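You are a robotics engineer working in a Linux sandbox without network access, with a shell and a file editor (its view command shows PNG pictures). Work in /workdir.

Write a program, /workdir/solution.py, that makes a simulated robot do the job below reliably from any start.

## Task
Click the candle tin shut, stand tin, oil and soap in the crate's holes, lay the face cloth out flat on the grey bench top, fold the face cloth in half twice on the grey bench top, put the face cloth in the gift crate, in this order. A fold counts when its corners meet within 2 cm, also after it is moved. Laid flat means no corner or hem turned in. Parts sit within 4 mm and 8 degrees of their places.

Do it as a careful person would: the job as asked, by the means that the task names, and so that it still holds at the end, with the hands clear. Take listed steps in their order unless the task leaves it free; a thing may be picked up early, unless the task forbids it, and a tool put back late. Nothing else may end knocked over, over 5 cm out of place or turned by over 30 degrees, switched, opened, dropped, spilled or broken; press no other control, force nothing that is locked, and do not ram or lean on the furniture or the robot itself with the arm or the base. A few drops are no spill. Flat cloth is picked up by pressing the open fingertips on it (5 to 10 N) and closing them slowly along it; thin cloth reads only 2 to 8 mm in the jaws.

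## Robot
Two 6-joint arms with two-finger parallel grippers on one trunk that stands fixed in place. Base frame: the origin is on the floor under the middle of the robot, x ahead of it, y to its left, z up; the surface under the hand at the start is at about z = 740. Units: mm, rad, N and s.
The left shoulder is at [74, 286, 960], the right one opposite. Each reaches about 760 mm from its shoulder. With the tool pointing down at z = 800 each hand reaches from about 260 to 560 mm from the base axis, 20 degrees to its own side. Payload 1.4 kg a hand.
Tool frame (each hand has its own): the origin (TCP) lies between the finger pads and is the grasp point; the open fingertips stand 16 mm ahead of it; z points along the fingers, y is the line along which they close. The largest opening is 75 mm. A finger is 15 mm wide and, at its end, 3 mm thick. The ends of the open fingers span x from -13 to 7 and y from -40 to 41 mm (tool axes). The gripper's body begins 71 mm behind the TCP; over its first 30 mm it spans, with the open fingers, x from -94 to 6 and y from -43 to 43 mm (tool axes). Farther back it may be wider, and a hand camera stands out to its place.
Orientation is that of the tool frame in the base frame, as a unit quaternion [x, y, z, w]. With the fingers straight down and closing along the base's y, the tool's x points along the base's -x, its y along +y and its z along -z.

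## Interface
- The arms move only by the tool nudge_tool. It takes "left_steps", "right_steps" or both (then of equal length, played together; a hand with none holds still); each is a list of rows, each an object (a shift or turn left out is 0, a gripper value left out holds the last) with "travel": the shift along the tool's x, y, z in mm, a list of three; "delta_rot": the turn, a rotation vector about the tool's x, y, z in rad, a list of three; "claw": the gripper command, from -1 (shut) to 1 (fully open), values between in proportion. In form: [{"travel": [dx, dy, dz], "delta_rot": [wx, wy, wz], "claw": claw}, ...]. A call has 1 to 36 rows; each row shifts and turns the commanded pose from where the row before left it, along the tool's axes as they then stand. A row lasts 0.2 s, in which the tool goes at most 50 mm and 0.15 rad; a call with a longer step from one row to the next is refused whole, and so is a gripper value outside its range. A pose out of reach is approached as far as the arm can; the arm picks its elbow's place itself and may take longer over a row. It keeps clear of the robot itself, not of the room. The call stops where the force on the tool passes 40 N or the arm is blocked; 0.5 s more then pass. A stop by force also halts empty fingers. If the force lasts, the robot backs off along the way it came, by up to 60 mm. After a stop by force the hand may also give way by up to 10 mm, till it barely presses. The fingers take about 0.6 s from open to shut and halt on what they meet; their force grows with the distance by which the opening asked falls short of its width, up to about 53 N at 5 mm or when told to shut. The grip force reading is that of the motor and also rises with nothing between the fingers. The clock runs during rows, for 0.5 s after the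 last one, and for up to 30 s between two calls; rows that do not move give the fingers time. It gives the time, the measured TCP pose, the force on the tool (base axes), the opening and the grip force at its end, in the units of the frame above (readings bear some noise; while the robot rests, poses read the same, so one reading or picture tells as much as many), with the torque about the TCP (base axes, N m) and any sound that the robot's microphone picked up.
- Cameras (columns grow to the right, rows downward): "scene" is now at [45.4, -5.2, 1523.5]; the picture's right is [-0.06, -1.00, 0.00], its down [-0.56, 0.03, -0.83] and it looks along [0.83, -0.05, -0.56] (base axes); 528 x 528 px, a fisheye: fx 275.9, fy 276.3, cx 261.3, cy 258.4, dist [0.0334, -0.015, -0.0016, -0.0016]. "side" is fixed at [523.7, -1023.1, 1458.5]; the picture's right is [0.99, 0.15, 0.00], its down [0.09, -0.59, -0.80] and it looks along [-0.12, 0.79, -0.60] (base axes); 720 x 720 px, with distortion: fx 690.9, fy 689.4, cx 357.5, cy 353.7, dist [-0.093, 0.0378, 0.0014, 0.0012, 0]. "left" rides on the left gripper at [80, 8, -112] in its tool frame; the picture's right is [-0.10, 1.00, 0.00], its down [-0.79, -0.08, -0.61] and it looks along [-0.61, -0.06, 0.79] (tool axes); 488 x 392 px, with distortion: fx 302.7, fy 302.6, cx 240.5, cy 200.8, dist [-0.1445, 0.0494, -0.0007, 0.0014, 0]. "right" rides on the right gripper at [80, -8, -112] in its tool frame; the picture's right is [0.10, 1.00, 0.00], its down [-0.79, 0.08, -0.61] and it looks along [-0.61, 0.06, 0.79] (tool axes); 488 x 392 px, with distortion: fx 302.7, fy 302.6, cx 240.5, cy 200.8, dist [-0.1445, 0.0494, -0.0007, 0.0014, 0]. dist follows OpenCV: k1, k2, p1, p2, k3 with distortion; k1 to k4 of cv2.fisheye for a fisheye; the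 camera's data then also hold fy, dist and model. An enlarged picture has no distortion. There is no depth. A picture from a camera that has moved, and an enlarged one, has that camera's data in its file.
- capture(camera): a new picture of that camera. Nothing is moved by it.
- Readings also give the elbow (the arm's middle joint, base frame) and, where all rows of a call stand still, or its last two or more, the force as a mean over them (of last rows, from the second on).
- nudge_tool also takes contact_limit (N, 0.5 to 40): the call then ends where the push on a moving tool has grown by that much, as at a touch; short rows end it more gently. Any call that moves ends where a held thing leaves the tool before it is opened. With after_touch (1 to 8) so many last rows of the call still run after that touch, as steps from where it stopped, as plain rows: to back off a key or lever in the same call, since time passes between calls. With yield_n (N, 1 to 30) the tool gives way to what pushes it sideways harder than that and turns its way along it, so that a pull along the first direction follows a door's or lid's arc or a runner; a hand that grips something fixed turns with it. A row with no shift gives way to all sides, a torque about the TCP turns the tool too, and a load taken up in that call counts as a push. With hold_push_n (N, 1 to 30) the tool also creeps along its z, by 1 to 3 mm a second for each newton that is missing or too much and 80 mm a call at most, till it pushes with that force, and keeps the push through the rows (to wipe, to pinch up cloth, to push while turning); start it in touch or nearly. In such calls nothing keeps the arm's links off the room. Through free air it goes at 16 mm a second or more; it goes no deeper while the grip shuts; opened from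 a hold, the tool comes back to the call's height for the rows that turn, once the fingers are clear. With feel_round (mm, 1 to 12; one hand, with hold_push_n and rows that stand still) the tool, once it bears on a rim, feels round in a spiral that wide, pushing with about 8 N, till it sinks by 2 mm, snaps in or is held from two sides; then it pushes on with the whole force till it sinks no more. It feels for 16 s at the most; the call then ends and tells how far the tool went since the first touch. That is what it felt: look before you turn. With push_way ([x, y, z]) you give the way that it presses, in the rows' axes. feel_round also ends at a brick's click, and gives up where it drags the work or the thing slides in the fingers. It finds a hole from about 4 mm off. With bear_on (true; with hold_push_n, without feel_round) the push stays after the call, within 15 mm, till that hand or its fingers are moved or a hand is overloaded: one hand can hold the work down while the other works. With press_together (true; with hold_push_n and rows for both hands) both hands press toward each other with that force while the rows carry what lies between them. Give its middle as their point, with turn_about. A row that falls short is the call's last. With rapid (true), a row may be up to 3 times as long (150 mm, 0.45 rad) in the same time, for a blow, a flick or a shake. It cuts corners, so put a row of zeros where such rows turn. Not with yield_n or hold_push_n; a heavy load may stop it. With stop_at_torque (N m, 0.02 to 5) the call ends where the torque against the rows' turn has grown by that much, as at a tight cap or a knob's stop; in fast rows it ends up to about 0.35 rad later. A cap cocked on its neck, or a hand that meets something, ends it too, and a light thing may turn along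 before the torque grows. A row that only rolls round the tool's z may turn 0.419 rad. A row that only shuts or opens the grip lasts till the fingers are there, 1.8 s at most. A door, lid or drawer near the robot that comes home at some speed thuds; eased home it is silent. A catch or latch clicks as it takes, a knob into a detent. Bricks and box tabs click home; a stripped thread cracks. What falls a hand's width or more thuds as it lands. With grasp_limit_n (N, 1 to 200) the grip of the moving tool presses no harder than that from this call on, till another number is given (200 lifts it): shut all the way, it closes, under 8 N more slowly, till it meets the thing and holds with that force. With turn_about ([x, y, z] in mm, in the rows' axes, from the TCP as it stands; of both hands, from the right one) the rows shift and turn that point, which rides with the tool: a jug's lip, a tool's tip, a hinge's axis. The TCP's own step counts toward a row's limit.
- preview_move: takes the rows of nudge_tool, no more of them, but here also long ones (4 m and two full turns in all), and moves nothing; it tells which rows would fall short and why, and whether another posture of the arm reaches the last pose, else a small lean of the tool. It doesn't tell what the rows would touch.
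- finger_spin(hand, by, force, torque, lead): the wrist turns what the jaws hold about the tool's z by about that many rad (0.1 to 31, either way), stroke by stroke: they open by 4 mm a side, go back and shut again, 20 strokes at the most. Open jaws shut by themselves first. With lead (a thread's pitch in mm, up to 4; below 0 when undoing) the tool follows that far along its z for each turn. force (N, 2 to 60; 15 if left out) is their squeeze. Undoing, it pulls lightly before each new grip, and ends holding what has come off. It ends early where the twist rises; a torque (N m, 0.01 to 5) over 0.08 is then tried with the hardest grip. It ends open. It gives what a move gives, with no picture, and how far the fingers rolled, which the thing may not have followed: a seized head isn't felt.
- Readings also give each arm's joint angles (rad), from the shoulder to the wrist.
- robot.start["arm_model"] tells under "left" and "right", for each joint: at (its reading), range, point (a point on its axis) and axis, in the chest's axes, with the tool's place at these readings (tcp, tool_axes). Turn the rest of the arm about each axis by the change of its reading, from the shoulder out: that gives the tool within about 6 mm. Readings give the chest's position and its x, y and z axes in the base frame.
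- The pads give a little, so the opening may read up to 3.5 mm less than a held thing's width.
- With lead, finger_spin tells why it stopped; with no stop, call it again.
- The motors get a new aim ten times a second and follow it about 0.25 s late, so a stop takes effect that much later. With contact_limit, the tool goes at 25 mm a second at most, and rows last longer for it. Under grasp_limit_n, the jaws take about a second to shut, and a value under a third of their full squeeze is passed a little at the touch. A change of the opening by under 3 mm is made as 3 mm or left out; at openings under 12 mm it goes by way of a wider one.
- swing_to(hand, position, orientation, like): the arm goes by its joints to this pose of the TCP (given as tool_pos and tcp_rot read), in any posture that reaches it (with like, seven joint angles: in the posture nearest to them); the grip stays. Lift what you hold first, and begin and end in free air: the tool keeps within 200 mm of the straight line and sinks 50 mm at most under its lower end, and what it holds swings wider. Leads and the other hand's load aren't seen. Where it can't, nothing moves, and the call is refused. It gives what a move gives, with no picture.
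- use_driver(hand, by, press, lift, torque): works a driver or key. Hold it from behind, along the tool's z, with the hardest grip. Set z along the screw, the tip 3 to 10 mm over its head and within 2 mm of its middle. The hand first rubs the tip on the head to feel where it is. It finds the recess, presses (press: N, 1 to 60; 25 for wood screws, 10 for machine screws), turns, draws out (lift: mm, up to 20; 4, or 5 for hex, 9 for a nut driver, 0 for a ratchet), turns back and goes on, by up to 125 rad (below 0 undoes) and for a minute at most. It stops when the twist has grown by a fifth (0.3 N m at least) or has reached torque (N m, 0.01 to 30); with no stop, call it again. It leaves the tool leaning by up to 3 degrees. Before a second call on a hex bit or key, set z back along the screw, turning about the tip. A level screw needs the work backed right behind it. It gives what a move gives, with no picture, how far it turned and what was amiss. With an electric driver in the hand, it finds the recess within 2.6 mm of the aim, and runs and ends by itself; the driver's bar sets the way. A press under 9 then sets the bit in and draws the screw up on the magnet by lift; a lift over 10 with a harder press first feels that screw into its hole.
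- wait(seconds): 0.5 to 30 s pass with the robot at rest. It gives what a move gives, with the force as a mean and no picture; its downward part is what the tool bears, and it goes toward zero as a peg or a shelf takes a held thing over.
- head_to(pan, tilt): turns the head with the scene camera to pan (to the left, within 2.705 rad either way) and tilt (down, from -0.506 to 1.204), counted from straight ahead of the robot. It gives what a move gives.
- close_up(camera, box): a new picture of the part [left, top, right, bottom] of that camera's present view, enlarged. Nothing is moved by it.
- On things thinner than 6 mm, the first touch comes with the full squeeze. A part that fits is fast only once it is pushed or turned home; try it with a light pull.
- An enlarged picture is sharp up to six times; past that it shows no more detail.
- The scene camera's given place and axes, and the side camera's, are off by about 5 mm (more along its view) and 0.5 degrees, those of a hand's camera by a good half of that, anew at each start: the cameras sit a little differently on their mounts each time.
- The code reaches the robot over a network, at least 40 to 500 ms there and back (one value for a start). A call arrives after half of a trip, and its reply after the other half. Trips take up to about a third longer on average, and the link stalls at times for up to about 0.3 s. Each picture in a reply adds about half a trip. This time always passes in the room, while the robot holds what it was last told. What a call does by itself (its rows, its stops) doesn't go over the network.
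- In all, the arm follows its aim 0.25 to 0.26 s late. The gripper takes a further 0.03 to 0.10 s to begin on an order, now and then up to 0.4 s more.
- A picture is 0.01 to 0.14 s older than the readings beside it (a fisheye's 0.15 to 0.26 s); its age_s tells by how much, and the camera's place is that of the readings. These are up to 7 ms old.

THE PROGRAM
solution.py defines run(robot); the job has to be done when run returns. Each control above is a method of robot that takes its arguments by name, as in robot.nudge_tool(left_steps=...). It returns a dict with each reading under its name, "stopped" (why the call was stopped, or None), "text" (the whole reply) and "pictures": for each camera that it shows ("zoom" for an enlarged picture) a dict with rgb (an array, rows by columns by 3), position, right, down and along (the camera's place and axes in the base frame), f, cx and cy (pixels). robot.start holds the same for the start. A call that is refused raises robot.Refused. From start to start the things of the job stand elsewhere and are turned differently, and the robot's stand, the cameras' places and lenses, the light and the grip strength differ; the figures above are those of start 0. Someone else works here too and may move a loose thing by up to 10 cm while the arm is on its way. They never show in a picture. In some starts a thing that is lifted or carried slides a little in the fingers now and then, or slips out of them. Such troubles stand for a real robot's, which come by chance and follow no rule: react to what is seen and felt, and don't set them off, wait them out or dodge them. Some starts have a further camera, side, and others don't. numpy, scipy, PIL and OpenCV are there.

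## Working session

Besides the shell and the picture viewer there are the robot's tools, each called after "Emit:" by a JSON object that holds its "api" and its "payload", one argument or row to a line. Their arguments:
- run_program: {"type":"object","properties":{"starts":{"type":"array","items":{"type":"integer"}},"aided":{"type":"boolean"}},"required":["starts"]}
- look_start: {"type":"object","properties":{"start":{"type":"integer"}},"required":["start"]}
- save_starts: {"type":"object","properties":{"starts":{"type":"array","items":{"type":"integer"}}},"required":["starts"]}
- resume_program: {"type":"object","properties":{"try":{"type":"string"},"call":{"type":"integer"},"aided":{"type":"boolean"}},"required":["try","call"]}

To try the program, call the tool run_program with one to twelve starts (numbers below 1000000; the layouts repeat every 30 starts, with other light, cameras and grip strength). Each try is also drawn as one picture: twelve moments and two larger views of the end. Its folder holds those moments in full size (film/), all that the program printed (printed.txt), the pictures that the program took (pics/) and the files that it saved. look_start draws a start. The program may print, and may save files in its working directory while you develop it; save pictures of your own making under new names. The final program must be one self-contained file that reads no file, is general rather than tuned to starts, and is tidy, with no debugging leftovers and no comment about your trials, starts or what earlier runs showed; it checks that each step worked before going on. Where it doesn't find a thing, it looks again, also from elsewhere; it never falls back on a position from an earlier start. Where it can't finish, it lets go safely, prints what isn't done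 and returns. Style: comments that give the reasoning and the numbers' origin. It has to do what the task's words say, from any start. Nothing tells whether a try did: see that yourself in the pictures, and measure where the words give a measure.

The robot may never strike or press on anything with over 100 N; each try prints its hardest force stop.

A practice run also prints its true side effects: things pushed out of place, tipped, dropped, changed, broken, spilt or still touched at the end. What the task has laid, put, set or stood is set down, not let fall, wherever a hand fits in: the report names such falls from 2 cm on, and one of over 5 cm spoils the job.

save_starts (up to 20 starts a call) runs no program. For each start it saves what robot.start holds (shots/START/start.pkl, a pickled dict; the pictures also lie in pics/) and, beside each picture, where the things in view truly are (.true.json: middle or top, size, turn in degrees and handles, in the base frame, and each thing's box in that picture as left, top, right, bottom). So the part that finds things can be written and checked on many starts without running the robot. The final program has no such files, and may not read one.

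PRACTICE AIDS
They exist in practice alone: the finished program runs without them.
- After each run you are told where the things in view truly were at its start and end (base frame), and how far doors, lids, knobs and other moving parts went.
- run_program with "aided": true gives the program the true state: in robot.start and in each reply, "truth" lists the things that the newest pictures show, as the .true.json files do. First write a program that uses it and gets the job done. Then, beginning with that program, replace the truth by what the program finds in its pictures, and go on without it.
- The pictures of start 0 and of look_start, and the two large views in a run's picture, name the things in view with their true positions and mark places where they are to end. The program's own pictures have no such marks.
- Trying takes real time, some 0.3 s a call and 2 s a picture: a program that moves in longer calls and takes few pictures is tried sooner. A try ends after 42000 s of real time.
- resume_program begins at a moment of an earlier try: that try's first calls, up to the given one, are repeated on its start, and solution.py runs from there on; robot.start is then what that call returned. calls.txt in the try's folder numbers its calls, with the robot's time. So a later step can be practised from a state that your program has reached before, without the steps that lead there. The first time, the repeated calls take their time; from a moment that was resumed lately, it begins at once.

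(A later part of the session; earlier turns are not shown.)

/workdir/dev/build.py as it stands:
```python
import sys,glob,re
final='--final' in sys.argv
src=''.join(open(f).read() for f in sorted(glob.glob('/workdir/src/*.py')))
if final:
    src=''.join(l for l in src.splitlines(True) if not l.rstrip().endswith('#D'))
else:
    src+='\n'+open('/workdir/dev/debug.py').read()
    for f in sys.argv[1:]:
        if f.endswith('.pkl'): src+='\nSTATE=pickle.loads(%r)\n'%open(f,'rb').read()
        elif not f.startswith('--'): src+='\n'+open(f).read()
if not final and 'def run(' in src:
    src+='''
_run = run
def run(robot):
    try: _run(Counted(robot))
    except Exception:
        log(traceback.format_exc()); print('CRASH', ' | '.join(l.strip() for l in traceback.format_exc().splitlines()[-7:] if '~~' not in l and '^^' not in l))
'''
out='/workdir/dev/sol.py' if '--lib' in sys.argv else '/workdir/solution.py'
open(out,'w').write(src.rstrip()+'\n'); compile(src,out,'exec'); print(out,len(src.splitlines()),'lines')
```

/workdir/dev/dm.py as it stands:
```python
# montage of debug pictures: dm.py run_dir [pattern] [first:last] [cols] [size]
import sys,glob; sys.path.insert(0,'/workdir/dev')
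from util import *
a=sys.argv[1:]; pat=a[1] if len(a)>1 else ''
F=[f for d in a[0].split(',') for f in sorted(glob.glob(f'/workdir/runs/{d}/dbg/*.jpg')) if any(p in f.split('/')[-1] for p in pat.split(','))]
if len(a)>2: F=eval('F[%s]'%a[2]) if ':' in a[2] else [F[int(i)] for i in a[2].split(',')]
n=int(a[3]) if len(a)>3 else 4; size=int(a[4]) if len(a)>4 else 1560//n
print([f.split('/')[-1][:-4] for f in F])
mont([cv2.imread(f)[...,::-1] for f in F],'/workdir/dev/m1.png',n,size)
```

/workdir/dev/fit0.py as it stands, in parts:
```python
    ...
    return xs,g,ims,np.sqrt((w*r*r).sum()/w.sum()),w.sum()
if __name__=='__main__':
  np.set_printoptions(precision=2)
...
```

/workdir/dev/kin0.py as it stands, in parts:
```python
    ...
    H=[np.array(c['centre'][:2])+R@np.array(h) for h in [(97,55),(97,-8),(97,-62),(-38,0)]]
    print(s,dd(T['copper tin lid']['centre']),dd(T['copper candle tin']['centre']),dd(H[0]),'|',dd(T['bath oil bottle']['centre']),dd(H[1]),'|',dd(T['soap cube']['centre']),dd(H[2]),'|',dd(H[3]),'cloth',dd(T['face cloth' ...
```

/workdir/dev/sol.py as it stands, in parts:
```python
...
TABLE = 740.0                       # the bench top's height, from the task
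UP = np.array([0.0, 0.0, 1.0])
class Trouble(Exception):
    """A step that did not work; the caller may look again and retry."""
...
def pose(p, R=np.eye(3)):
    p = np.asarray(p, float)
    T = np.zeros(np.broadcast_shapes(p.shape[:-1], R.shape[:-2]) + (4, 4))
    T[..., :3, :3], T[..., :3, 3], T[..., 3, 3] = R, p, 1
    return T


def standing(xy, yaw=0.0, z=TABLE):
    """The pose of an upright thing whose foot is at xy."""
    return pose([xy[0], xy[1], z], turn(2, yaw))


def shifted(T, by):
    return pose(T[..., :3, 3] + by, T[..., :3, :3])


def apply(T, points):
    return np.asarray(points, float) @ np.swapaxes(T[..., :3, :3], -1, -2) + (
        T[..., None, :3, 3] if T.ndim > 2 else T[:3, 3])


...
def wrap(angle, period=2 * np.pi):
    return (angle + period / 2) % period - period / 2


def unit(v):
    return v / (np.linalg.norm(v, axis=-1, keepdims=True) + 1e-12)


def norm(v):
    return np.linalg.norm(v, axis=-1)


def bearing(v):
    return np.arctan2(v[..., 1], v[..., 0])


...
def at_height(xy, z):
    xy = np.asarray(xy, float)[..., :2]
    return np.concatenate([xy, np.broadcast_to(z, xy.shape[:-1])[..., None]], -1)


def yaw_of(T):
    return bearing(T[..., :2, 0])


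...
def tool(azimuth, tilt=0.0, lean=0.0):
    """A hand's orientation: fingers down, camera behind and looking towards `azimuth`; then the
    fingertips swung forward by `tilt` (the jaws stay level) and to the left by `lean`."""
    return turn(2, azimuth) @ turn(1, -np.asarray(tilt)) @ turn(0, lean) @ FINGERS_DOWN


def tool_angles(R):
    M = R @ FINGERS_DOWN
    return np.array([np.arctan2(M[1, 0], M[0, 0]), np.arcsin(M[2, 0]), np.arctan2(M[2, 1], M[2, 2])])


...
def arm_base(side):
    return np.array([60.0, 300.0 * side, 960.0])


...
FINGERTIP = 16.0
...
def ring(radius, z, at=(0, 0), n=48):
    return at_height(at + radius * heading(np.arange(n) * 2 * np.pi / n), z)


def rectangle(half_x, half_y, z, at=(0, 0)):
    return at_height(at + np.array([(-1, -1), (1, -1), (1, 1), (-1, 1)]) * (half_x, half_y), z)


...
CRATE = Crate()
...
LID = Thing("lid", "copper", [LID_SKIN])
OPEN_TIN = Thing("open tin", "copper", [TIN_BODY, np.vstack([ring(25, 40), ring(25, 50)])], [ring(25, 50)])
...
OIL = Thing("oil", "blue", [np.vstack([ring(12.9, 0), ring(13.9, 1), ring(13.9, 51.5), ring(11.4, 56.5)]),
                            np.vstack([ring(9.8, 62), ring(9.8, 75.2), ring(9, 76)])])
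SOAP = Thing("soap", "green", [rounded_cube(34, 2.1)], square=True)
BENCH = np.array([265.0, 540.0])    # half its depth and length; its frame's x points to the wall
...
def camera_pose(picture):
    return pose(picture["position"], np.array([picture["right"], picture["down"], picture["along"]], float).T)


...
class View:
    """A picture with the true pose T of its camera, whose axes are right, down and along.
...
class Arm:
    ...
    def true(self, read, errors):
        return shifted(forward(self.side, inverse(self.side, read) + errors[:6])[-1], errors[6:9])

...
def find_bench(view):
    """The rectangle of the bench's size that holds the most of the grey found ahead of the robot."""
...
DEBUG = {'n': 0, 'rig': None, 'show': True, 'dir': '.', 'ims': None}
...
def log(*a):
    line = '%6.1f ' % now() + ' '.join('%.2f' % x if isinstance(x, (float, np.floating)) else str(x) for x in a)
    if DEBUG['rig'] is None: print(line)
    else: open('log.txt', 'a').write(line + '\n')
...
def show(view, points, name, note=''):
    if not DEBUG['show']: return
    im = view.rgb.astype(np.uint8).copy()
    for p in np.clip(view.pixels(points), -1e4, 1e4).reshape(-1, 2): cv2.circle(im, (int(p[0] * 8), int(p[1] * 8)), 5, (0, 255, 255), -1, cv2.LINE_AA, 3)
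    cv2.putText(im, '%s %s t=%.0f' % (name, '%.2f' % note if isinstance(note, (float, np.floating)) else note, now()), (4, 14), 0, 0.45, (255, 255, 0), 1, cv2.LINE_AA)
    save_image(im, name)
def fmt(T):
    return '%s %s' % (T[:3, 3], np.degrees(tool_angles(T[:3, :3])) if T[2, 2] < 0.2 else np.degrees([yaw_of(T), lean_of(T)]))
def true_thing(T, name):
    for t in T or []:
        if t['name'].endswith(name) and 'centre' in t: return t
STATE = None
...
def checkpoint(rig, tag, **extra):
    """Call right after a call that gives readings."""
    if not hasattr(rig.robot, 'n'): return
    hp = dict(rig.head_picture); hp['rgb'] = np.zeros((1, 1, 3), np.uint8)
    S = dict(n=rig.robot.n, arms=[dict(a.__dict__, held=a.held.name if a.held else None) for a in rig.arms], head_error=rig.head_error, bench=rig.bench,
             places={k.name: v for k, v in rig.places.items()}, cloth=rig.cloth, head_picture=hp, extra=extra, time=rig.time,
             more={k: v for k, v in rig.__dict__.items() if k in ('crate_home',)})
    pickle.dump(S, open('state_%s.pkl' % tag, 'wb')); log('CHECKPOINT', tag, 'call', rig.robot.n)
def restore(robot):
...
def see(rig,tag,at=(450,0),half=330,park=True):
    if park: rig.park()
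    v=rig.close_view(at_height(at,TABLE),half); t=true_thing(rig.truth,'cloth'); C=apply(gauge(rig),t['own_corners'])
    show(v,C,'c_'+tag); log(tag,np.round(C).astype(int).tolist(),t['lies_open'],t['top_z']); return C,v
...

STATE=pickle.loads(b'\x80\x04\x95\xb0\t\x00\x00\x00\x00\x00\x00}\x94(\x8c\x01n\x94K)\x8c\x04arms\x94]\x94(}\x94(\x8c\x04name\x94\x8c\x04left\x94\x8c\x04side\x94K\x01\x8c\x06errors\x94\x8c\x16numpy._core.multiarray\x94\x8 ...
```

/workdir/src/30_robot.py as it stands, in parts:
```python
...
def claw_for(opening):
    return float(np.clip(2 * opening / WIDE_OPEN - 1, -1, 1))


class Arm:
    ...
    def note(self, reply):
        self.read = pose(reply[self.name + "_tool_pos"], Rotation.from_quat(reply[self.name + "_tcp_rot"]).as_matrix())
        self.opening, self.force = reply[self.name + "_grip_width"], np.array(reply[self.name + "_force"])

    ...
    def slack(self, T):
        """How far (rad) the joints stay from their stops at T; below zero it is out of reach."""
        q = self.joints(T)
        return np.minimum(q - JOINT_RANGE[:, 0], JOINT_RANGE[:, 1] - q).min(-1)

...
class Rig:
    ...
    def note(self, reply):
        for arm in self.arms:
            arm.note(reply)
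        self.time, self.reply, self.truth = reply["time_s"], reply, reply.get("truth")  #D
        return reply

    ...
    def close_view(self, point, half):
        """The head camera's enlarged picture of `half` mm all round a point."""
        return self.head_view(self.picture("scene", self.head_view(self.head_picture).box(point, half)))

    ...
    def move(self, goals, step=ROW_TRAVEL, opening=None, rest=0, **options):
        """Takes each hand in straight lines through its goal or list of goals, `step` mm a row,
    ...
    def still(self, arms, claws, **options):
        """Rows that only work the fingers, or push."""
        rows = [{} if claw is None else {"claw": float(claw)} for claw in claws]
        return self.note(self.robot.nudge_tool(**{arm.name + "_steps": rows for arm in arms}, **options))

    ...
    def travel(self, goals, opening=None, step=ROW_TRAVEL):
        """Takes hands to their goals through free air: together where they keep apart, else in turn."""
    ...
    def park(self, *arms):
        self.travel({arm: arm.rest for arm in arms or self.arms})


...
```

View /workdir/dev/m1.png

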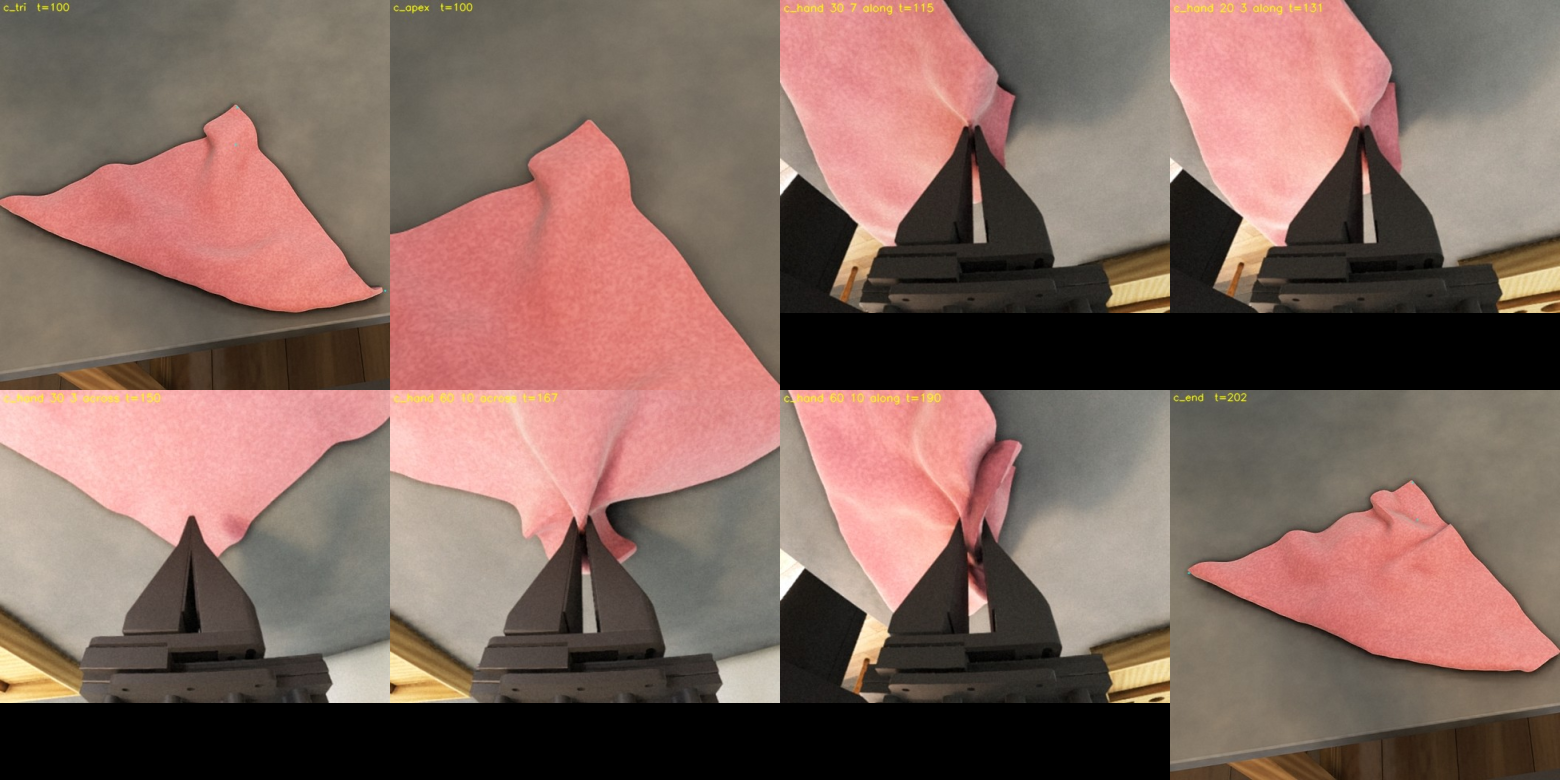

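```bash
cd /workdir
cat dev/summ.py dev/util.py; cat > dev/layouts.py <<'E'
exec(open('/workdir/dev/sol.py').read())
import json,glob
def truth_of(s):
    T={}
    for f in sorted(glob.glob(f'/workdir/shots/{s}/pics/*.true.json')):
        d=json.load(open(f)); d=d['things'] if isinstance(d,dict) else d
        for t in d: T[t['name']+('_top' if 'centre' not in t else '')]=t
    return T
def layout(s):
    T=truth_of(s); out={}
    b=T['grey bench top_top']; out['bench']=standing(b['top'],np.radians(b['yaw']+90))
    for k,th in (('gift crate',CRATE),('copper candle tin',OPEN_TIN),('bath oil bottle',OIL),('soap cube',SOAP),('copper tin lid',LID)):
        if k in T: out[th]=standing(T[k]['centre'],np.radians(T[k]['yaw']))
    out['cloth']=T['face cloth']; return out
def px(p): p=np.asarray(p)[...,:2]; return np.int32(np.stack([155-p[...,1]/5.2,215-p[...,0]/5.2],-1)*8)
def draw(l,s):
    im=np.full((235,310,3),255,np.uint8)
    def poly(P,c,fill=False):
        (cv2.fillPoly(im,[px(P)],c,cv2.LINE_AA,3) if fill else cv2.polylines(im,[px(P)],True,c,1,cv2.LINE_AA,3))
    poly(apply(l['bench'],rectangle(*BENCH,0)),(215,215,215),True); poly(rectangle(113,402,0,(48,0)),(0,0,0))
    for sd in (1,-1): poly(ring(636,0,(60,300*sd)),(150,150,255)); poly(ring(490,0,(60,300*sd)),(200,200,255))
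    for line in CRATE.lines: poly(apply(l[CRATE],line),(40,90,140))
    for th,c in ((OPEN_TIN,(0,60,200)),(LID,(0,150,255)),(OIL,(255,0,0)),(SOAP,(0,170,0))):
        if th in l: poly(ring(th.radius,0,l[th][:2,3]),c,True)
    C=np.array(l['cloth']['own_corners']); poly(ring(80,0,l['cloth']['centre'][:2]),(180,100,255)); poly(np.array([C[2],l['cloth']['centre']]),(180,0,255))
    cv2.putText(im,str(s),(3,16),0,.6,(0,0,0),1); return im,poly
if __name__=='__main__':
    ims=[draw(layout(s),s)[0] for s in range(30)]
    cv2.imwrite('/workdir/dev/m1.png',np.vstack([np.hstack(ims[i:i+5]) for i in range(0,30,5)]))
E
python3 dev/build.py --lib; python3 dev/layouts.py
```

```text
import json,glob,pickle
for s in range(40):
    T={}
    for f in sorted(glob.glob(f'shots/{s}/pics/*.true.json')):
        for t in json.load(open(f))['things']:
            k=t['name']+('_top' if 'top' in t else '')
            T[k]=t
    d=pickle.load(open(f'shots/{s}/start.pkl','rb'))
    print('---',s,list(d['pictures']),d['left_tool_pos'],d['right_tool_pos'],d['chest position'])
    for k,t in T.items():
        print('   ',k,t.get('centre',t.get('top')),t.get('size'),t.get('yaw'),t.get('lies_open',''),t.get('top_z',''))
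import numpy as np, cv2
from PIL import Image
def mont(ims,out,n=None,size=None):
    if size: ims=[cv2.resize(i,(size,int(size*i.shape[0]/i.shape[1])),interpolation=cv2.INTER_AREA) for i in ims]
    n=n or int(np.ceil(np.sqrt(len(ims))))
    h=max(i.shape[0] for i in ims); w=max(i.shape[1] for i in ims)
    M=np.zeros((h*int(np.ceil(len(ims)/n)),w*n,3),np.uint8)
    for i,im in enumerate(ims):
        if im.ndim==2: im=np.dstack([im]*3)
        M[i//n*h:i//n*h+im.shape[0],i%n*w:i%n*w+im.shape[1]]=im
    Image.fromarray(M).save(out)
/workdir/dev/sol.py 1104 linesTraceback (most recent call last):
  File "/workdir/dev/layouts.py", line 28, in <module>
    ims=[draw(layout(s),s)[0] for s in range(30)]
              ~~~~~~^^^
  File "/workdir/dev/layouts.py", line 11, in layout
    b=T['grey bench top_top']; out['bench']=standing(b['top'],np.radians(b['yaw']+90))
      ~^^^^^^^^^^^^^^^^^^^^^^
KeyError: 'grey bench top_top'
```

View /workdir/dev/m1.png

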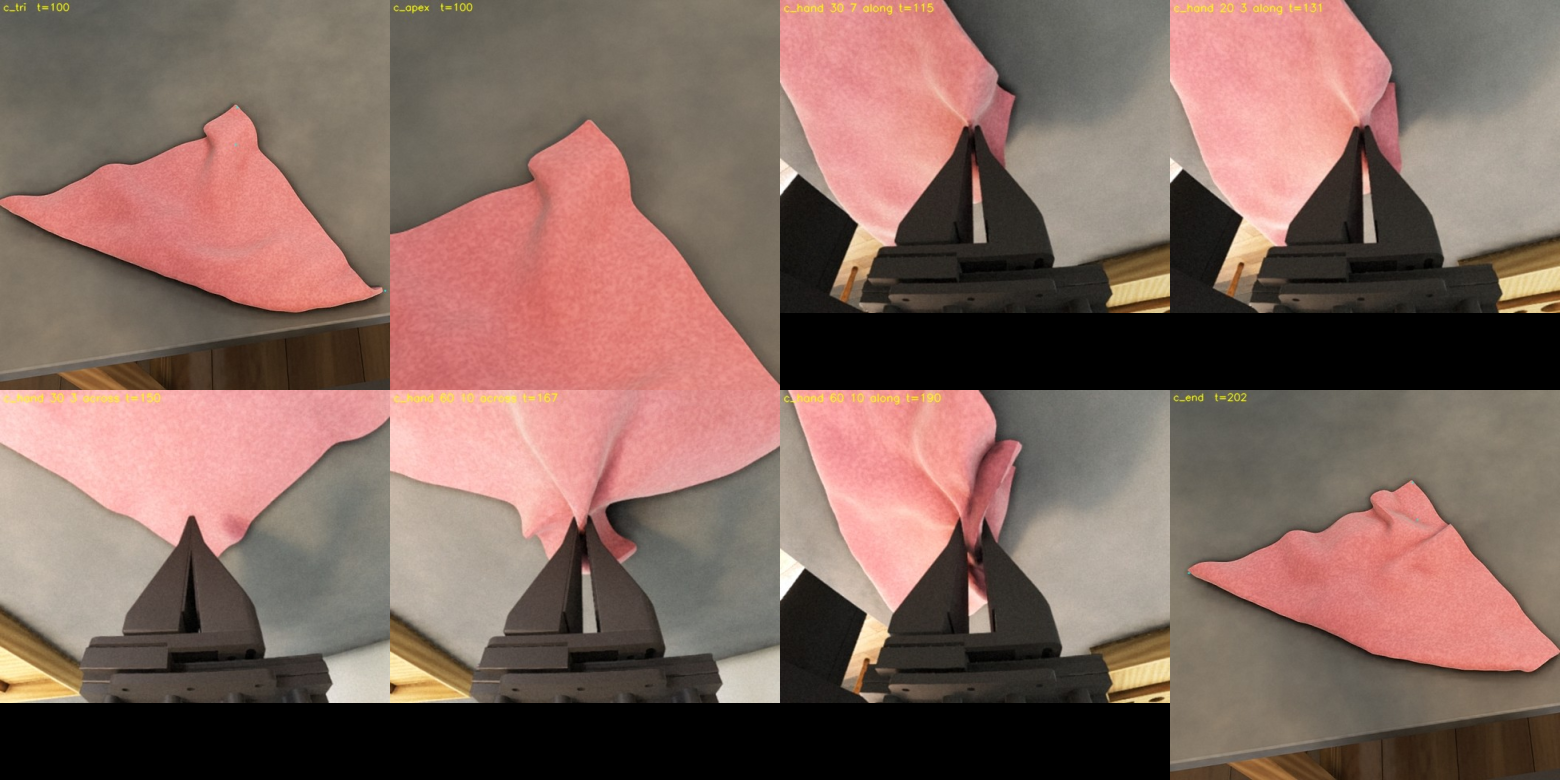

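```bash
cd /workdir && sed -i "s/('_top' if 'centre' not in t else '')/('_top' if 'top' in t else '')/" dev/layouts.py && python3 dev/layouts.py || python3 -c "
import json,glob
for f in glob.glob('shots/0/pics/*scene.true.json'): print(open(f).read()[:1500])"
```

```text
{"time_s": 0.0, "things": [{"name": "gift crate", "centre": [620.0, -352.0, 760.0], "size": [284.0, 204.0, 40.0], "yaw": 7.0, "tilt": 0, "foot_top_z": [740.0, 780.0], "box": [307, 307, 388, 387]}, {"name": "copper candle tin", "centre": [496.0, -80.0, 765.0], "size": [54.0, 54.0, 50.0], "yaw": -51.0, "tilt": 0, "foot_top_z": [740.0, 790.0], "box": [268, 369, 287, 390]}, {"name": "bath oil bottle", "centre": [429.0, -222.0, 778.0], "size": [28.0, 28.0, 76.0], "yaw": 119.0, "tilt": 0, "foot_top_z": [740.0, 816.0], "box": [319, 383, 332, 401]}, {"name": "soap cube", "centre": [397.0, -542.0, 757.0], "size": [34.0, 34.0, 34.0], "yaw": -177.0, "tilt": 0, "foot_top_z": [740.0, 774.0], "box": [408, 379, 427, 397]}, {"name": "copper tin lid", "centre": [398.0, -325.0, 746.0], "size": [56.0, 56.0, 12.0], "yaw": -107.0, "tilt": 0, "foot_top_z": [740.0, 753.0], "box": [347, 391, 368, 411]}, {"name": "face cloth", "centre": [575.0, 29.0, 762.0], "corners": [[585.0, -106.0, 744.0], [649.0, 95.0, 744.0], [581.0, 128.0, 751.0], [528.0, -123.0, 743.0]], "top_z": 803.0, "own_corners": [[608.0, 85.0, 743.0], [513.0, 42.0, 743.0], [528.0, -123.0, 743.0], [637.0, 88.0, 743.0]], "lies_open": 0.32, "box": [245, 351, 290, 376]}, {"name": "grey bench top", "top": [573.0, -50.0, 740.0], "size": [1080.0, 530.0], "yaw": -90.0}, {"name": "gift crate", "top": [583.0, -357.0, 745.0], "size": [194.0, 190.0], "yaw": 7.0}]}Traceback (most recent call last):
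  File "/workdir/dev/layouts.py", line 28, in <module>
    ims=[draw(layout(s),s)[0] for s in range(30)]
              ~~~~~~^^^
  File "/workdir/dev/layouts.py", line 11, in layout
    b=T['grey bench top_top']; out['bench']=standing(b['top'],np.radians(b['yaw']+90))
      ~^^^^^^^^^^^^^^^^^^^^^^
KeyError: 'grey bench top_top'
```

```bash
cd /workdir && python3 - <<'E'
__name__='x'
exec(open('dev/layouts.py').read())
for s in range(40):
    T=truth_of(s); print(s,[k for k in ('grey bench top_top','gift crate','copper candle tin','bath oil bottle','soap cube','copper tin lid','face cloth') if k not in T], T.get('grey bench top_top',{}).get('top'),end='; ')
E
```

```text
0 [] [573.0, -50.0, 740.0]; 1 [] [573.0, 0.0, 740.0]; 2 [] [473.0, 150.0, 740.0]; 3 ['grey bench top_top'] None; 4 [] [523.0, -150.0, 740.0]; 5 [] [423.0, -100.0, 740.0]; 6 [] [423.0, -100.0, 740.0]; 7 [] [473.0, -50.0, 740.0]; 8 [] [441.0, 158.0, 740.0]; 9 [] [573.0, -150.0, 740.0]; 10 [] [473.0, -150.0, 740.0]; 11 [] [523.0, -100.0, 740.0]; 12 [] [573.0, 250.0, 740.0]; 13 [] [573.0, 50.0, 740.0]; 14 [] [473.0, -100.0, 740.0]; 15 [] [473.0, -150.0, 740.0]; 16 [] [473.0, 50.0, 740.0]; 17 [] [523.0, -50.0, 740.0]; 18 [] [441.0, 158.0, 740.0]; 19 [] [405.0, 405.0, 740.0]; 20 [] [523.0, -100.0, 740.0]; 21 [] [573.0, -50.0, 740.0]; 22 [] [473.0, -150.0, 740.0]; 23 [] [523.0, -50.0, 740.0]; 24 ['grey bench top_top'] None; 25 [] [573.0, -50.0, 740.0]; 26 [] [573.0, -50.0, 740.0]; 27 [] [511.0, 87.0, 740.0]; 28 [] [423.0, 0.0, 740.0]; 29 [] [473.0, -150.0, 740.0]; 30 [] [573.0, -50.0, 740.0]; 31 [] [573.0, 0.0, 740.0]; 32 [] [473.0, 150.0, 740.0]; 33 ['grey bench top_top'] None; 34 [] [523.0, -150.0, 740.0]; 35 [] [423.0, -100.0, 740.0]; 36 [] [423.0, -100.0, 740.0]; 37 [] [473.0, -50.0, 740.0]; 38 [] [440.0,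 158.0, 740.0]; 39 [] [573.0, -150.0, 740.0]; 
```

```bash
cd /workdir && grep -h "" runs/006_start24/printed.txt | head -5; python3 - <<'E'
__name__='x'
exec(open('dev/layouts.py').read())
print(pickle.load(open('runs/010_start3/state_cal.pkl','rb'))['bench'])
d=pickle.load(open('runs/006_start24/e3.pkl','rb')); print(type(d), d.keys() if isinstance(d,dict) else len(d))
E
cat dev/e3.py
```

```text
[[  1.    0.    0.  485.9]
 [ -0.    1.   -0.   -9. ]
 [ -0.    0.    1.  740. ]
 [  0.    0.    0.    1. ]]
<class 'tuple'> 2
def run(robot):
    b=Bot(robot); T=robot.start['truth']; D={}
    for h,s in SIDE.items():
        b.swing(h,[60+200*np.cos(1.4),s*(300+200*np.sin(1.4)),1000],tool(s*1.4,0.1))
    b.upd(robot.head_to(pan=-0.15,tilt=1.0)); b.upd(robot.wait(seconds=.5)); sc=D['scene']=b.cap('scene'); T=b.truth
    def z(P,rad): return b.zoom('scene',np.clip(boxof(sc,P,rad),0,528))
    for n,rad in(('crate',200),('tin',100),('lid',100),('bottle',100),('cube',100),('cloth',190)): D[n]=z(thing(T,n)['centre'],rad)
    pickle.dump((T,D),open('e3.pkl','wb'))
```

```bash
cd /workdir && python3 - <<'E'
__name__='x'
exec(open('dev/layouts.py').read())
T,D=pickle.load(open('runs/006_start24/e3.pkl','rb'))
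print([t for t in T if 'top' in t])
print(find_bench(View(D['scene'],camera_pose(D['scene']))))
E
python3 - <<'E'
import re
s=open('/workdir/dev/layouts.py').read()
s=s.replace("b=T['grey bench top_top'];","b=T.get('grey bench top_top') or {3:dict(top=[473,0,740],yaw=-90),24:dict(top=[441,158,740],yaw=-45)}[s%30];")
open('/workdir/dev/layouts.py','w').write(s)
E
python3 dev/layouts.py
```

```text
[{'name': 'gift crate', 'top': [696.0, 9.0, 745.0], 'size': [194.0, 190.0], 'yaw': -65.0}]
[[  0.7  -0.7   0.  457.9]
 [  0.7   0.7  -0.  159.2]
 [ -0.    0.    1.  740. ]
 [  0.    0.    0.    1. ]]
```

View /workdir/dev/m1.png

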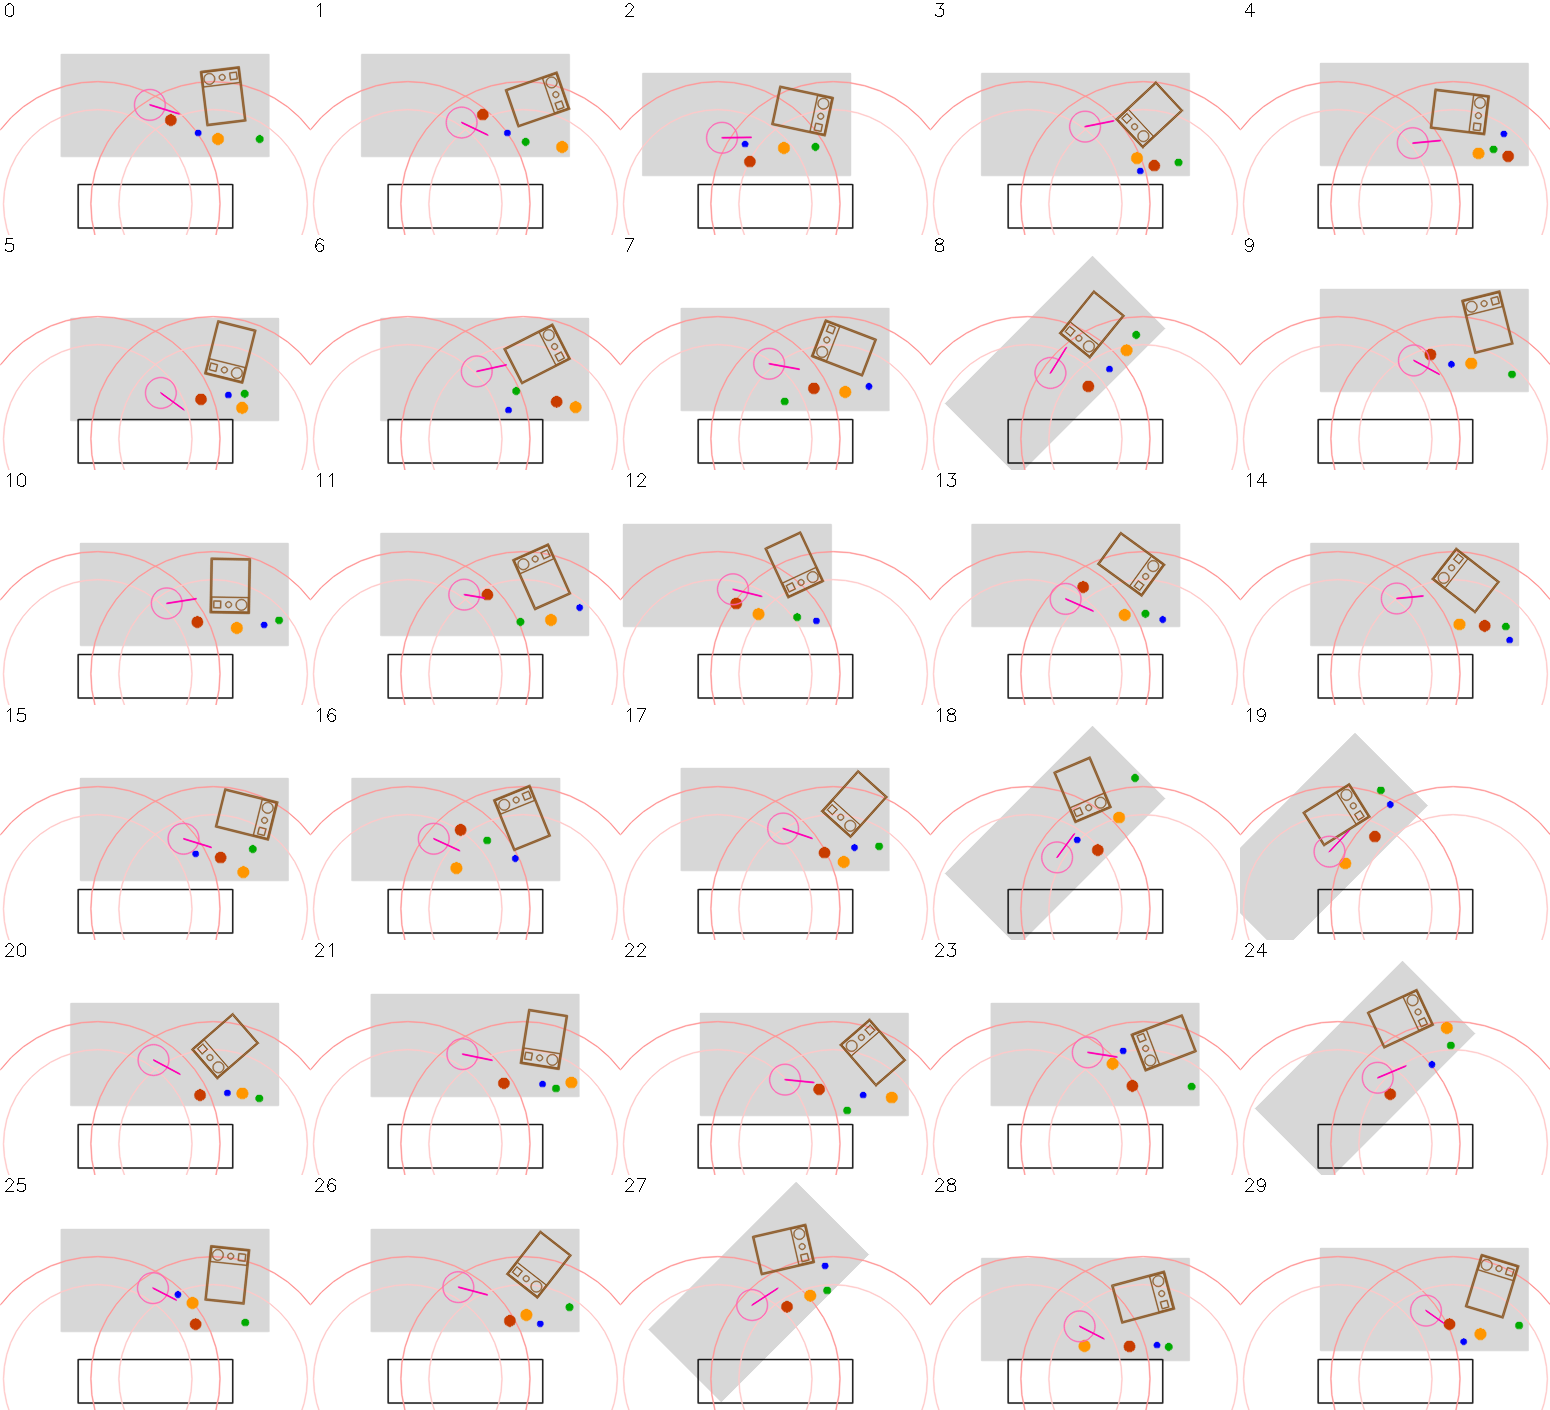

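```bash
cd /workdir && cat > src/60_cloth_moves.py <<'E'


# ------------------------------------------------------ handling the cloth
CLOTH = 300.0                       # the length of its side, measured lying flat
SWINGS = np.arange(-0.3, 1.3, 0.04)


def reaching(arm, xy, height, azimuth):
    """Poses with the fingertips `height` above the bench at xy, swung outward as little as the
    reach allows, and that swing (infinite where none will do). Near the bench the jaws stay level."""
    tips = at_height(xy, TABLE + np.asarray(height, float))
    off = bearing(tips - arm_base(arm.side)) - azimuth
    axis = unit(np.stack([np.cos(off), np.clip((height - 15) / 60, 0, 1) * np.sin(off)], -1))
    R = tool(np.asarray(azimuth)[..., None], SWINGS * axis[..., :1], SWINGS * axis[..., 1:])
    T = pose(tips[..., None, :] - FINGERTIP * R[..., 2] + 6 * abs(R[..., 2:, 0]) * UP, R)
    lowest = apply(T, [(100, 0, -105), (-94, 45, -56), (-94, -45, -56)])[..., 2].min(-1)     # camera and body
    cost = np.where((arm.slack(T) > 0.1) & (lowest > TABLE + 18), abs(SWINGS), np.inf)
    best = cost.argmin(-1)[..., None, None, None]
    return np.take_along_axis(T, best, -3)[..., 0, :, :], cost.min(-1)


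def fingertips(arm):
    return apply(arm.T, FINGERTIP * UP)
E
cat > dev/c0.py <<'E'
# cloth experiment helpers
def gauge(rig):
    tc=true_thing(rig.start['truth'],'crate') if STATE is None else STATE['extra']['tc']
    DEBUG['tc']=tc
    return rig.places[CRATE]@inv(standing(tc['centre'],np.radians(tc['yaw'])))
def cp(rig,tag): gauge(rig); checkpoint(rig,tag,tc=DEBUG['tc'])
def corners(rig):
    t=true_thing(rig.truth,'cloth'); return apply(gauge(rig),t['own_corners'])
def ci(rig): return np.round(corners(rig)-[0,0,740]).astype(int).tolist()
NO=np.zeros((0,3))
def see(rig,tag,at=(450,0),half=330,park=True):
    if park: rig.park()
    cp(rig,tag)
    v=rig.close_view(at_height(at,TABLE),half); t=true_thing(rig.truth,'cloth'); C=corners(rig)
    show(v,C,'c_'+tag); log(tag,ci(rig),t['lies_open'],t['top_z'],'sides',norm(C-np.roll(C,-1,0)).round()); return C,v
def ready(arm,xy,h,az):
    T,c=reaching(arm,np.asarray(xy,float),h,az)
    if np.max(c)>9: raise Trouble('unreachable %s %s %s %s'%(arm.name,xy,h,az))
    return T
def facing(arm,xy,close):
    b=bearing(np.asarray(xy)[:2]-arm_base(arm.side)[:2]); return b+wrap(close+np.pi/2-b,np.pi)
tip=fingertips
def az_of(a): return tool_angles(a.T[:3,:3])[0]
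def pinch(rig,spots,opening=30,push=7,h=12,n=10,up=70,move=True):
    rig.travel({a:ready(a,g,up,az) for a,(g,az) in spots.items()},opening)
    rig.move({a:[ready(a,g,35,az),ready(a,g,h,az)] for a,(g,az) in spots.items()},step=15)
    for a,(g,az) in spots.items():
        r=rig.still([a],[None]*5+list(np.linspace(claw_for(opening),-1,n+1)[1:])+[None]*2,hold_push_n=push,push_way=(-a.T[2,:3]).tolist())
        log('pinch',a.name,fmt(a.T),'off',tip(a)-at_height(g,TABLE),'w',a.opening,a.force,r['stopped'],[k for k in r if 'reach' in k])
def widths(rig,tag=''): log(tag,[(a.opening,a.force) for a in rig.arms],ci(rig))
def let_go(rig,arms,opening=37,up=70):
    rig.still(arms,list(np.linspace(-1,claw_for(opening),5)[1:])+[None]*2); log('opened',ci(rig))
    rig.move({a:[shifted(a.T,UP*15),ready(a,tip(a),up,az_of(a))] for a in arms},step=15)
def carry(rig,holds,pts,step=25,**kw):
    """holds: arm -> (local xy, local azimuth); pts: (frame, height)"""
    return rig.move({a:[ready(a,apply(F,[g[0],g[1],0]),h,yaw_of(F)+az) for F,h in pts] for a,(g,az) in holds.items()},step=step,**kw)
def ahead(F,x,y=0): return F@pose([x,y,0])
def take(rig,PL,PR,inward,close,inset=(10,25),**kw):
    """pinch the hem PL-PR; close: angle of closing line to the hem (mirror symmetric)"""
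    L,R=rig.arms; u=unit((PL-PR)[:2]); n=np.array([u[1],-u[0]]); s=np.sign(n@inward[:2]); F=standing((PL+PR)/2,bearing(s*n)); w=norm((PL-PR)[:2])/2
    holds={}; spots={}
    for a,y in ((L,s),(R,-s)):
        g=np.array([inset[0],y*(w-inset[1]),0]); G=apply(F,g); az=facing(a,G,yaw_of(F)+np.pi/2+y*close+1e-3*a.side)
        if abs(close)>1.5: az=bearing(u)+(np.pi if a is L else 0)
        holds[a]=(g,az-yaw_of(F)); spots[a]=(G,az)
    pinch(rig,spots,**kw); return F,holds
def widen(holds,w): return {a:((g[0],np.sign(g[1])*w),az) for a,(g,az) in holds.items()}
def lay(rig,F,holds,site,w,tag,probe=False):
    H=ahead(site,300); carry(rig,holds,[(F,30),(F,120)],step=20)
    holds=widen(holds,w-12); carry(rig,holds,[(H,230),(H,320)],rest=3); widths(rig,'hang')
    if probe:
        for k in range(-9,16,3):
            carry(rig,widen(holds,w+k),[(H,320)],step=5,rest=2); widths(rig,'w %d'%(w+k))
            if abs(rig.arms[1].force[1]-rig.arms[0].force[1])>10: break
    holds=widen(holds,w); carry(rig,holds,[(H,320)],step=5,rest=1); widths(rig,'taut'); show(rig.close_view(H[:3,3]+UP*170,230),NO,'c_hang')
    carry(rig,holds,[(ahead(site,x),h) for x,h in ((300,290),(250,250),(170,170),(100,100),(50,45),(20,18),(0,8))]); widths(rig,'laid')
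    let_go(rig,rig.arms,30); return see(rig,tag,apply(site,[150,0,0]),220)
E
cat > dev/c4.py <<'E'
def run(robot):
    rig=restore(robot); L,R=rig.arms; rig.note(robot.wait(seconds=.5))
    C,v=see(rig,'tri',(420,130),200)
    F,holds=take(rig,C[2],C[1],C[0]-C[1],0)
    C,v=lay(rig,F,holds,standing((590,60),np.pi),118,'lay1',True)
    F,holds=take(rig,C[3],C[0],C[1]-C[0],np.pi/4,(19,19))
    C,v=lay(rig,F,holds,standing((290,60),0),122,'lay2',True)
    F,holds=take(rig,C[2],C[1],C[0]-C[1],np.pi/2,(22,12))
    C,v=lay(rig,F,holds,standing((560,40),np.pi),136,'lay3',True)
E
python3 dev/build.py dev/c0.py dev/c4.py runs/010_start4/state_kite.pkl
```

```text
/workdir/solution.py 1203 lines
```

Emit:
{"api": "resume_program", "payload": {
  "try": "010_start4",
  "call": 53,
  "aided": true
}}

```text
start 4: the program ran to its end; ended at 219 s after 46 calls; force stops 0; side effects: none; picture: runs/014_start4/film.png
truly, at the start (base frame, mm): gift crate middle [538.0, -335.0, 760.0], turned -97.0 degrees; copper candle tin middle [308.0, -586.0, 765.0], turned -40.0 degrees; bath oil bottle middle [424.0, -564.0, 778.0], turned -118.0 degrees; soap cube middle [344.0, -510.0, 757.0], turned -4.0 degrees; copper tin lid middle [323.0, -432.0, 746.0], turned -112.0 degrees; face cloth middle [376.0, -90.0, 765.0], its own corners [[400.0, -16.0, 743.0], [336.0, -95.0, 743.0], [390.0, -234.0, 743.0], [442.0, -8.0, 743.0]], 28% lying open; grey bench top top [523.0, -150.0, 740.0], turned -90.0 degrees; gift crate top [542.0, -298.0, 745.0], turned -97.0 degrees
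truly, at the end (base frame, mm): gift crate middle [538.0, -335.0, 760.0], turned -97.0 degrees; copper candle tin middle [308.0, -586.0, 765.0], turned -40.0 degrees; bath oil bottle middle [424.0, -564.0, 778.0], turned -118.0 degrees; soap cube middle [344.0, -510.0, 757.0], turned -4.0 degrees; copper tin lid middle [323.0, -432.0, 746.0], turned -112.0 degrees; face cloth middle [472.0, 152.0, 754.0], its own corners [[398.0, 145.0, 743.0], [626.0, 95.0, 747.0], [578.0, 185.0, 757.0], [287.0, 194.0, 743.0]], 43% lying open; grey bench top top [523.0, -150.0, 740.0], turned -90.0 degrees; gift crate top [542.0, -298.0, 745.0], turned -97.0 degrees
CRASH File "solution.py", line 1153, in pinch | rig.travel({a:ready(a,g,up,az) for a,(g,az) in spots.items()},opening) | File "solution.py", line 853, in travel | raise Trouble("an arm was stopped on its way") | <run_path>.Trouble: an arm was stopped on its way
```

```bash
cd /workdir && cat runs/014_start4/log.txt | cut -c1-220; python3 dev/dm.py 014_start4 c_ : 4
```

```text
  99.8 CHECKPOINT tri call 54
  99.8 tri [[275, -39, 9], [500, 96, 27], [421, 348, 18], [467, 103, 3]] 0.49 769.00 sides [262. 264. 250. 238.]
 112.5 pinch left [419.5 321.  759.5] [17.6  1.1 -0.1] off [ 1.1 -0.2  3.5] w 2.90 [-1.7  0.8  7.9] None []
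 118.3 pinch right [481.  120.4 762.4] [16.7 30.7  0.7] off [6.1 6.1 8.6] w 2.90 [-3.1 -3.2  7.9] None []
 125.2 hang [(2.9, array([ 0. , -0.7,  1. ])), (1.9, array([0.4, 0.1, 0.8]))] [[245, -104, 68], [287, -55, 303], [294, 173, 322], [292, 185, 36]]
 126.6 w 109 [(2.9, array([-0.2,  0.1, -1.3])), (1.9, array([1. , 2.1, 0.3]))] [[241, -102, 66], [285, -55, 301], [294, 176, 321], [297, 187, 36]]
 128.1 w 112 [(2.9, array([ 0.8, -0.9,  1.3])), (1.9, array([-0.1,  0.2, -0.2]))] [[256, -106, 66], [284, -56, 301], [293, 178, 321], [291, 187, 35]]
 129.4 w 115 [(2.9, array([ 0.3,  0.2, -0.4])), (1.9, array([0.7, 1.8, 0.7]))] [[249, -107, 67], [284, -58, 302], [294, 180, 321], [292, 185, 35]]
 130.9 w 118 [(2.9, array([ 0.8, -2.1,  1.9])), (1.9, array([1.4, 1.4, 0.2]))] [[250, -108, 67], [286, -60, 302], [294, 182, 321], [288, 184, 35]]
 132.3 w 121 [(2.9, array([-0.1, -0.8, -0.8])), (1.9, array([-0.3,  2.3, -0.9]))] [[250, -108, 67], [286, -61, 302], [295, 183, 322], [288, 184, 35]]
 133.9 w 124 [(2.9, array([ 0.6, -4.2,  0.7])), (1.9, array([ 1.6,  4.1, -0.6]))] [[247, -109, 69], [285, -62, 303], [294, 185, 321], [284, 183, 34]]
 135.5 w 127 [(2.9, array([-0.7, -3.6, -0.6])), (1.9, array([-1. ,  3.3, -1.2]))] [[247, -110, 70], [285, -64, 304], [295, 186, 321], [283, 182, 34]]
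 137.1 w 130 [(2.9, array([ 0.9, -7.6,  0.3])), (2.1, array([-1.2,  6.5, -1. ]))] [[262, -110, 70], [285, -68, 303], [296, 188, 322], [280, 183, 35]]
 138.5 taut [(2.9, array([-0.1, -3.4, -0.9])), (1.9, array([1.2, 4.6, 0.5]))] [[254, -110, 67], [281, -68, 301], [293, 185, 320], [278, 183, 33]]
 144.0 laid [(2.9, array([-4.2, -7.6,  3.8])), (2.1, array([1.4, 8.5, 0.9]))] [[297, -95, 3], [583, -71, 3], [570, 176, 2], [286, 203, 3]]
 146.8 opened [[310, -84, 3], [600, -40, 6], [574, 195, 1], [295, 212, 3]]
 153.7 CHECKPOINT lay1 call 75
 153.7 lay1 [[310, -84, 3], [600, -40, 6], [584, 230, 3], [295, 212, 3]] 0.98 755.00 sides [294. 270. 289. 296.]
 164.8 pinch left [315.3 191.9 758.3] [47.8  0.6 -0.2] off [ 0.2 -1.6  2.4] w 3.50 [-0.5  0.8  8.1] None []
 171.4 pinch right [330.3 -60.8 760.2] [-42.5   0.5   1.1] off [2.7 3.7 4.2] w 0.00 [-1.  -0.5  9.1] None []
 178.5 hang [(2.9, array([-3. ,  0.2, -0.7])), (0.0, array([2.4, 0.7, 1.3]))] [[564, 184, 68], [623, 76, 3], [693, 209, 73], [601, 176, 302]]
 179.9 w 113 [(2.9, array([ 2.8, -1.3,  1.4])), (0.0, array([1.9, 1.2, 0.2]))] [[563, 205, 68], [623, 76, 3], [677, 169, 66], [600, 179, 299]]
 181.3 w 116 [(2.9, array([ 4.6, -0.6,  0.4])), (0.0, array([ 0. ,  0.1, -0.8]))] [[560, 197, 70], [623, 77, 3], [682, 181, 70], [602, 181, 302]]
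 182.8 w 119 [(2.9, array([-3. ,  0.8, -2.1])), (0.0, array([4.2, 1.1, 2.1]))] [[571, 209, 77], [623, 79, 4], [692, 185, 78], [603, 183, 308]]
 184.4 w 122 [(2.9, array([ 2.8, -1. ,  1.1])), (0.0, array([2.4, 1.1, 0. ]))] [[565, 204, 65], [623, 79, 3], [690, 194, 68], [600, 188, 298]]
 186.0 w 125 [(2.9, array([ 2.7, -0.4,  1.5])), (0.0, array([-2.3,  0. , -1.3]))] [[566, 214, 73], [626, 87, 3], [683, 191, 72], [603, 192, 304]]
 187.4 w 128 [(2.9, array([ 3.5, -1. ,  1.3])), (0.0, array([2.4, 0.7, 0.6]))] [[564, 214, 68], [626, 87, 3], [687, 196, 69], [602, 194, 300]]
 188.8 w 131 [(2.9, array([-0.3, -0.7, -1.1])), (0.0, array([2.3, 0.7, 0.4]))] [[568, 222, 72], [626, 88, 4], [687, 203, 73], [603, 198, 304]]
 190.3 w 134 [(2.9, array([-2.3,  0.8, -2.5])), (0.0, array([0.9, 0.5, 0.5]))] [[570, 221, 74], [628, 94, 4], [688, 202, 76], [602, 200, 307]]
 191.9 w 137 [(2.9, array([ 2.8, -0.9,  1.6])), (0.0, array([2.2, 1.2, 1.2]))] [[565, 224, 66], [628, 95, 3], [686, 205, 67], [599, 202, 297]]
 193.5 taut [(2.9, array([-2.5,  0.5, -1.8])), (0.0, array([-2.9, -1.4, -2.5]))] [[564, 205, 74], [628, 96, 4], [680, 181, 75], [604, 193, 307]]
 198.8 laid [(2.7, array([ 2.6, -0.9, -0.2])), (0.0, array([ 2. ,  1.5, -1.7]))] [[399, 144, 3], [628, 96, 7], [579, 185, 17], [298, 184, 3]]
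 206.1 opened [[399, 144, 3], [628, 96, 7], [579, 187, 17], [288, 190, 3]]
 212.1 CHECKPOINT lay2 call 97
 212.1 lay2 [[399, 144, 3], [628, 96, 7], [579, 186, 17], [288, 191, 3]] 0.43 782.00 sides [233. 102. 291. 121.]
 219.0    stop: stopped in row 28 (left hand): the arm was blocked (arm near the other arm); the commanded pose is now the measured one ['left hand out of reach, approached as far as the arm can', 'right hand out of reac
 219.0 Traceback (most recent call last):
  File "solution.py", line 1201, in run
    try: _run(Counted(robot))
         ~~~~^^^^^^^^^^^^^^^^
  File "solution.py", line 1194, in run
    F,holds=take(rig,C[2],C[1],C[0]-C[1],np.pi/2,(22,12))
            ~~~~^^^^^^^^^^^^^^^^^^^^^^^^^^^^^^^^^^^^^^^^^
  File "solution.py", line 1174, in take
    pinch(rig,spots,**kw); return F,holds
    ~~~~~^^^^^^^^^^^^^^^^
  File "solution.py", line 1153, in pinch
    rig.travel({a:ready(a,g,up,az) for a,(g,az) in spots.items()},opening)
    ~~~~~~~~~~^^^^^^^^^^^^^^^^^^^^^^^^^^^^^^^^^^^^^^^^^^^^^^^^^^^^^^^^^^^^
  File "solution.py", line 853, in travel
    raise Trouble("an arm was stopped on its way")
<run_path>.Trouble: an arm was stopped on its way

['001_c_tri', '002_c_hang', '003_c_lay1', '004_c_hang', '005_c_lay2']
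```

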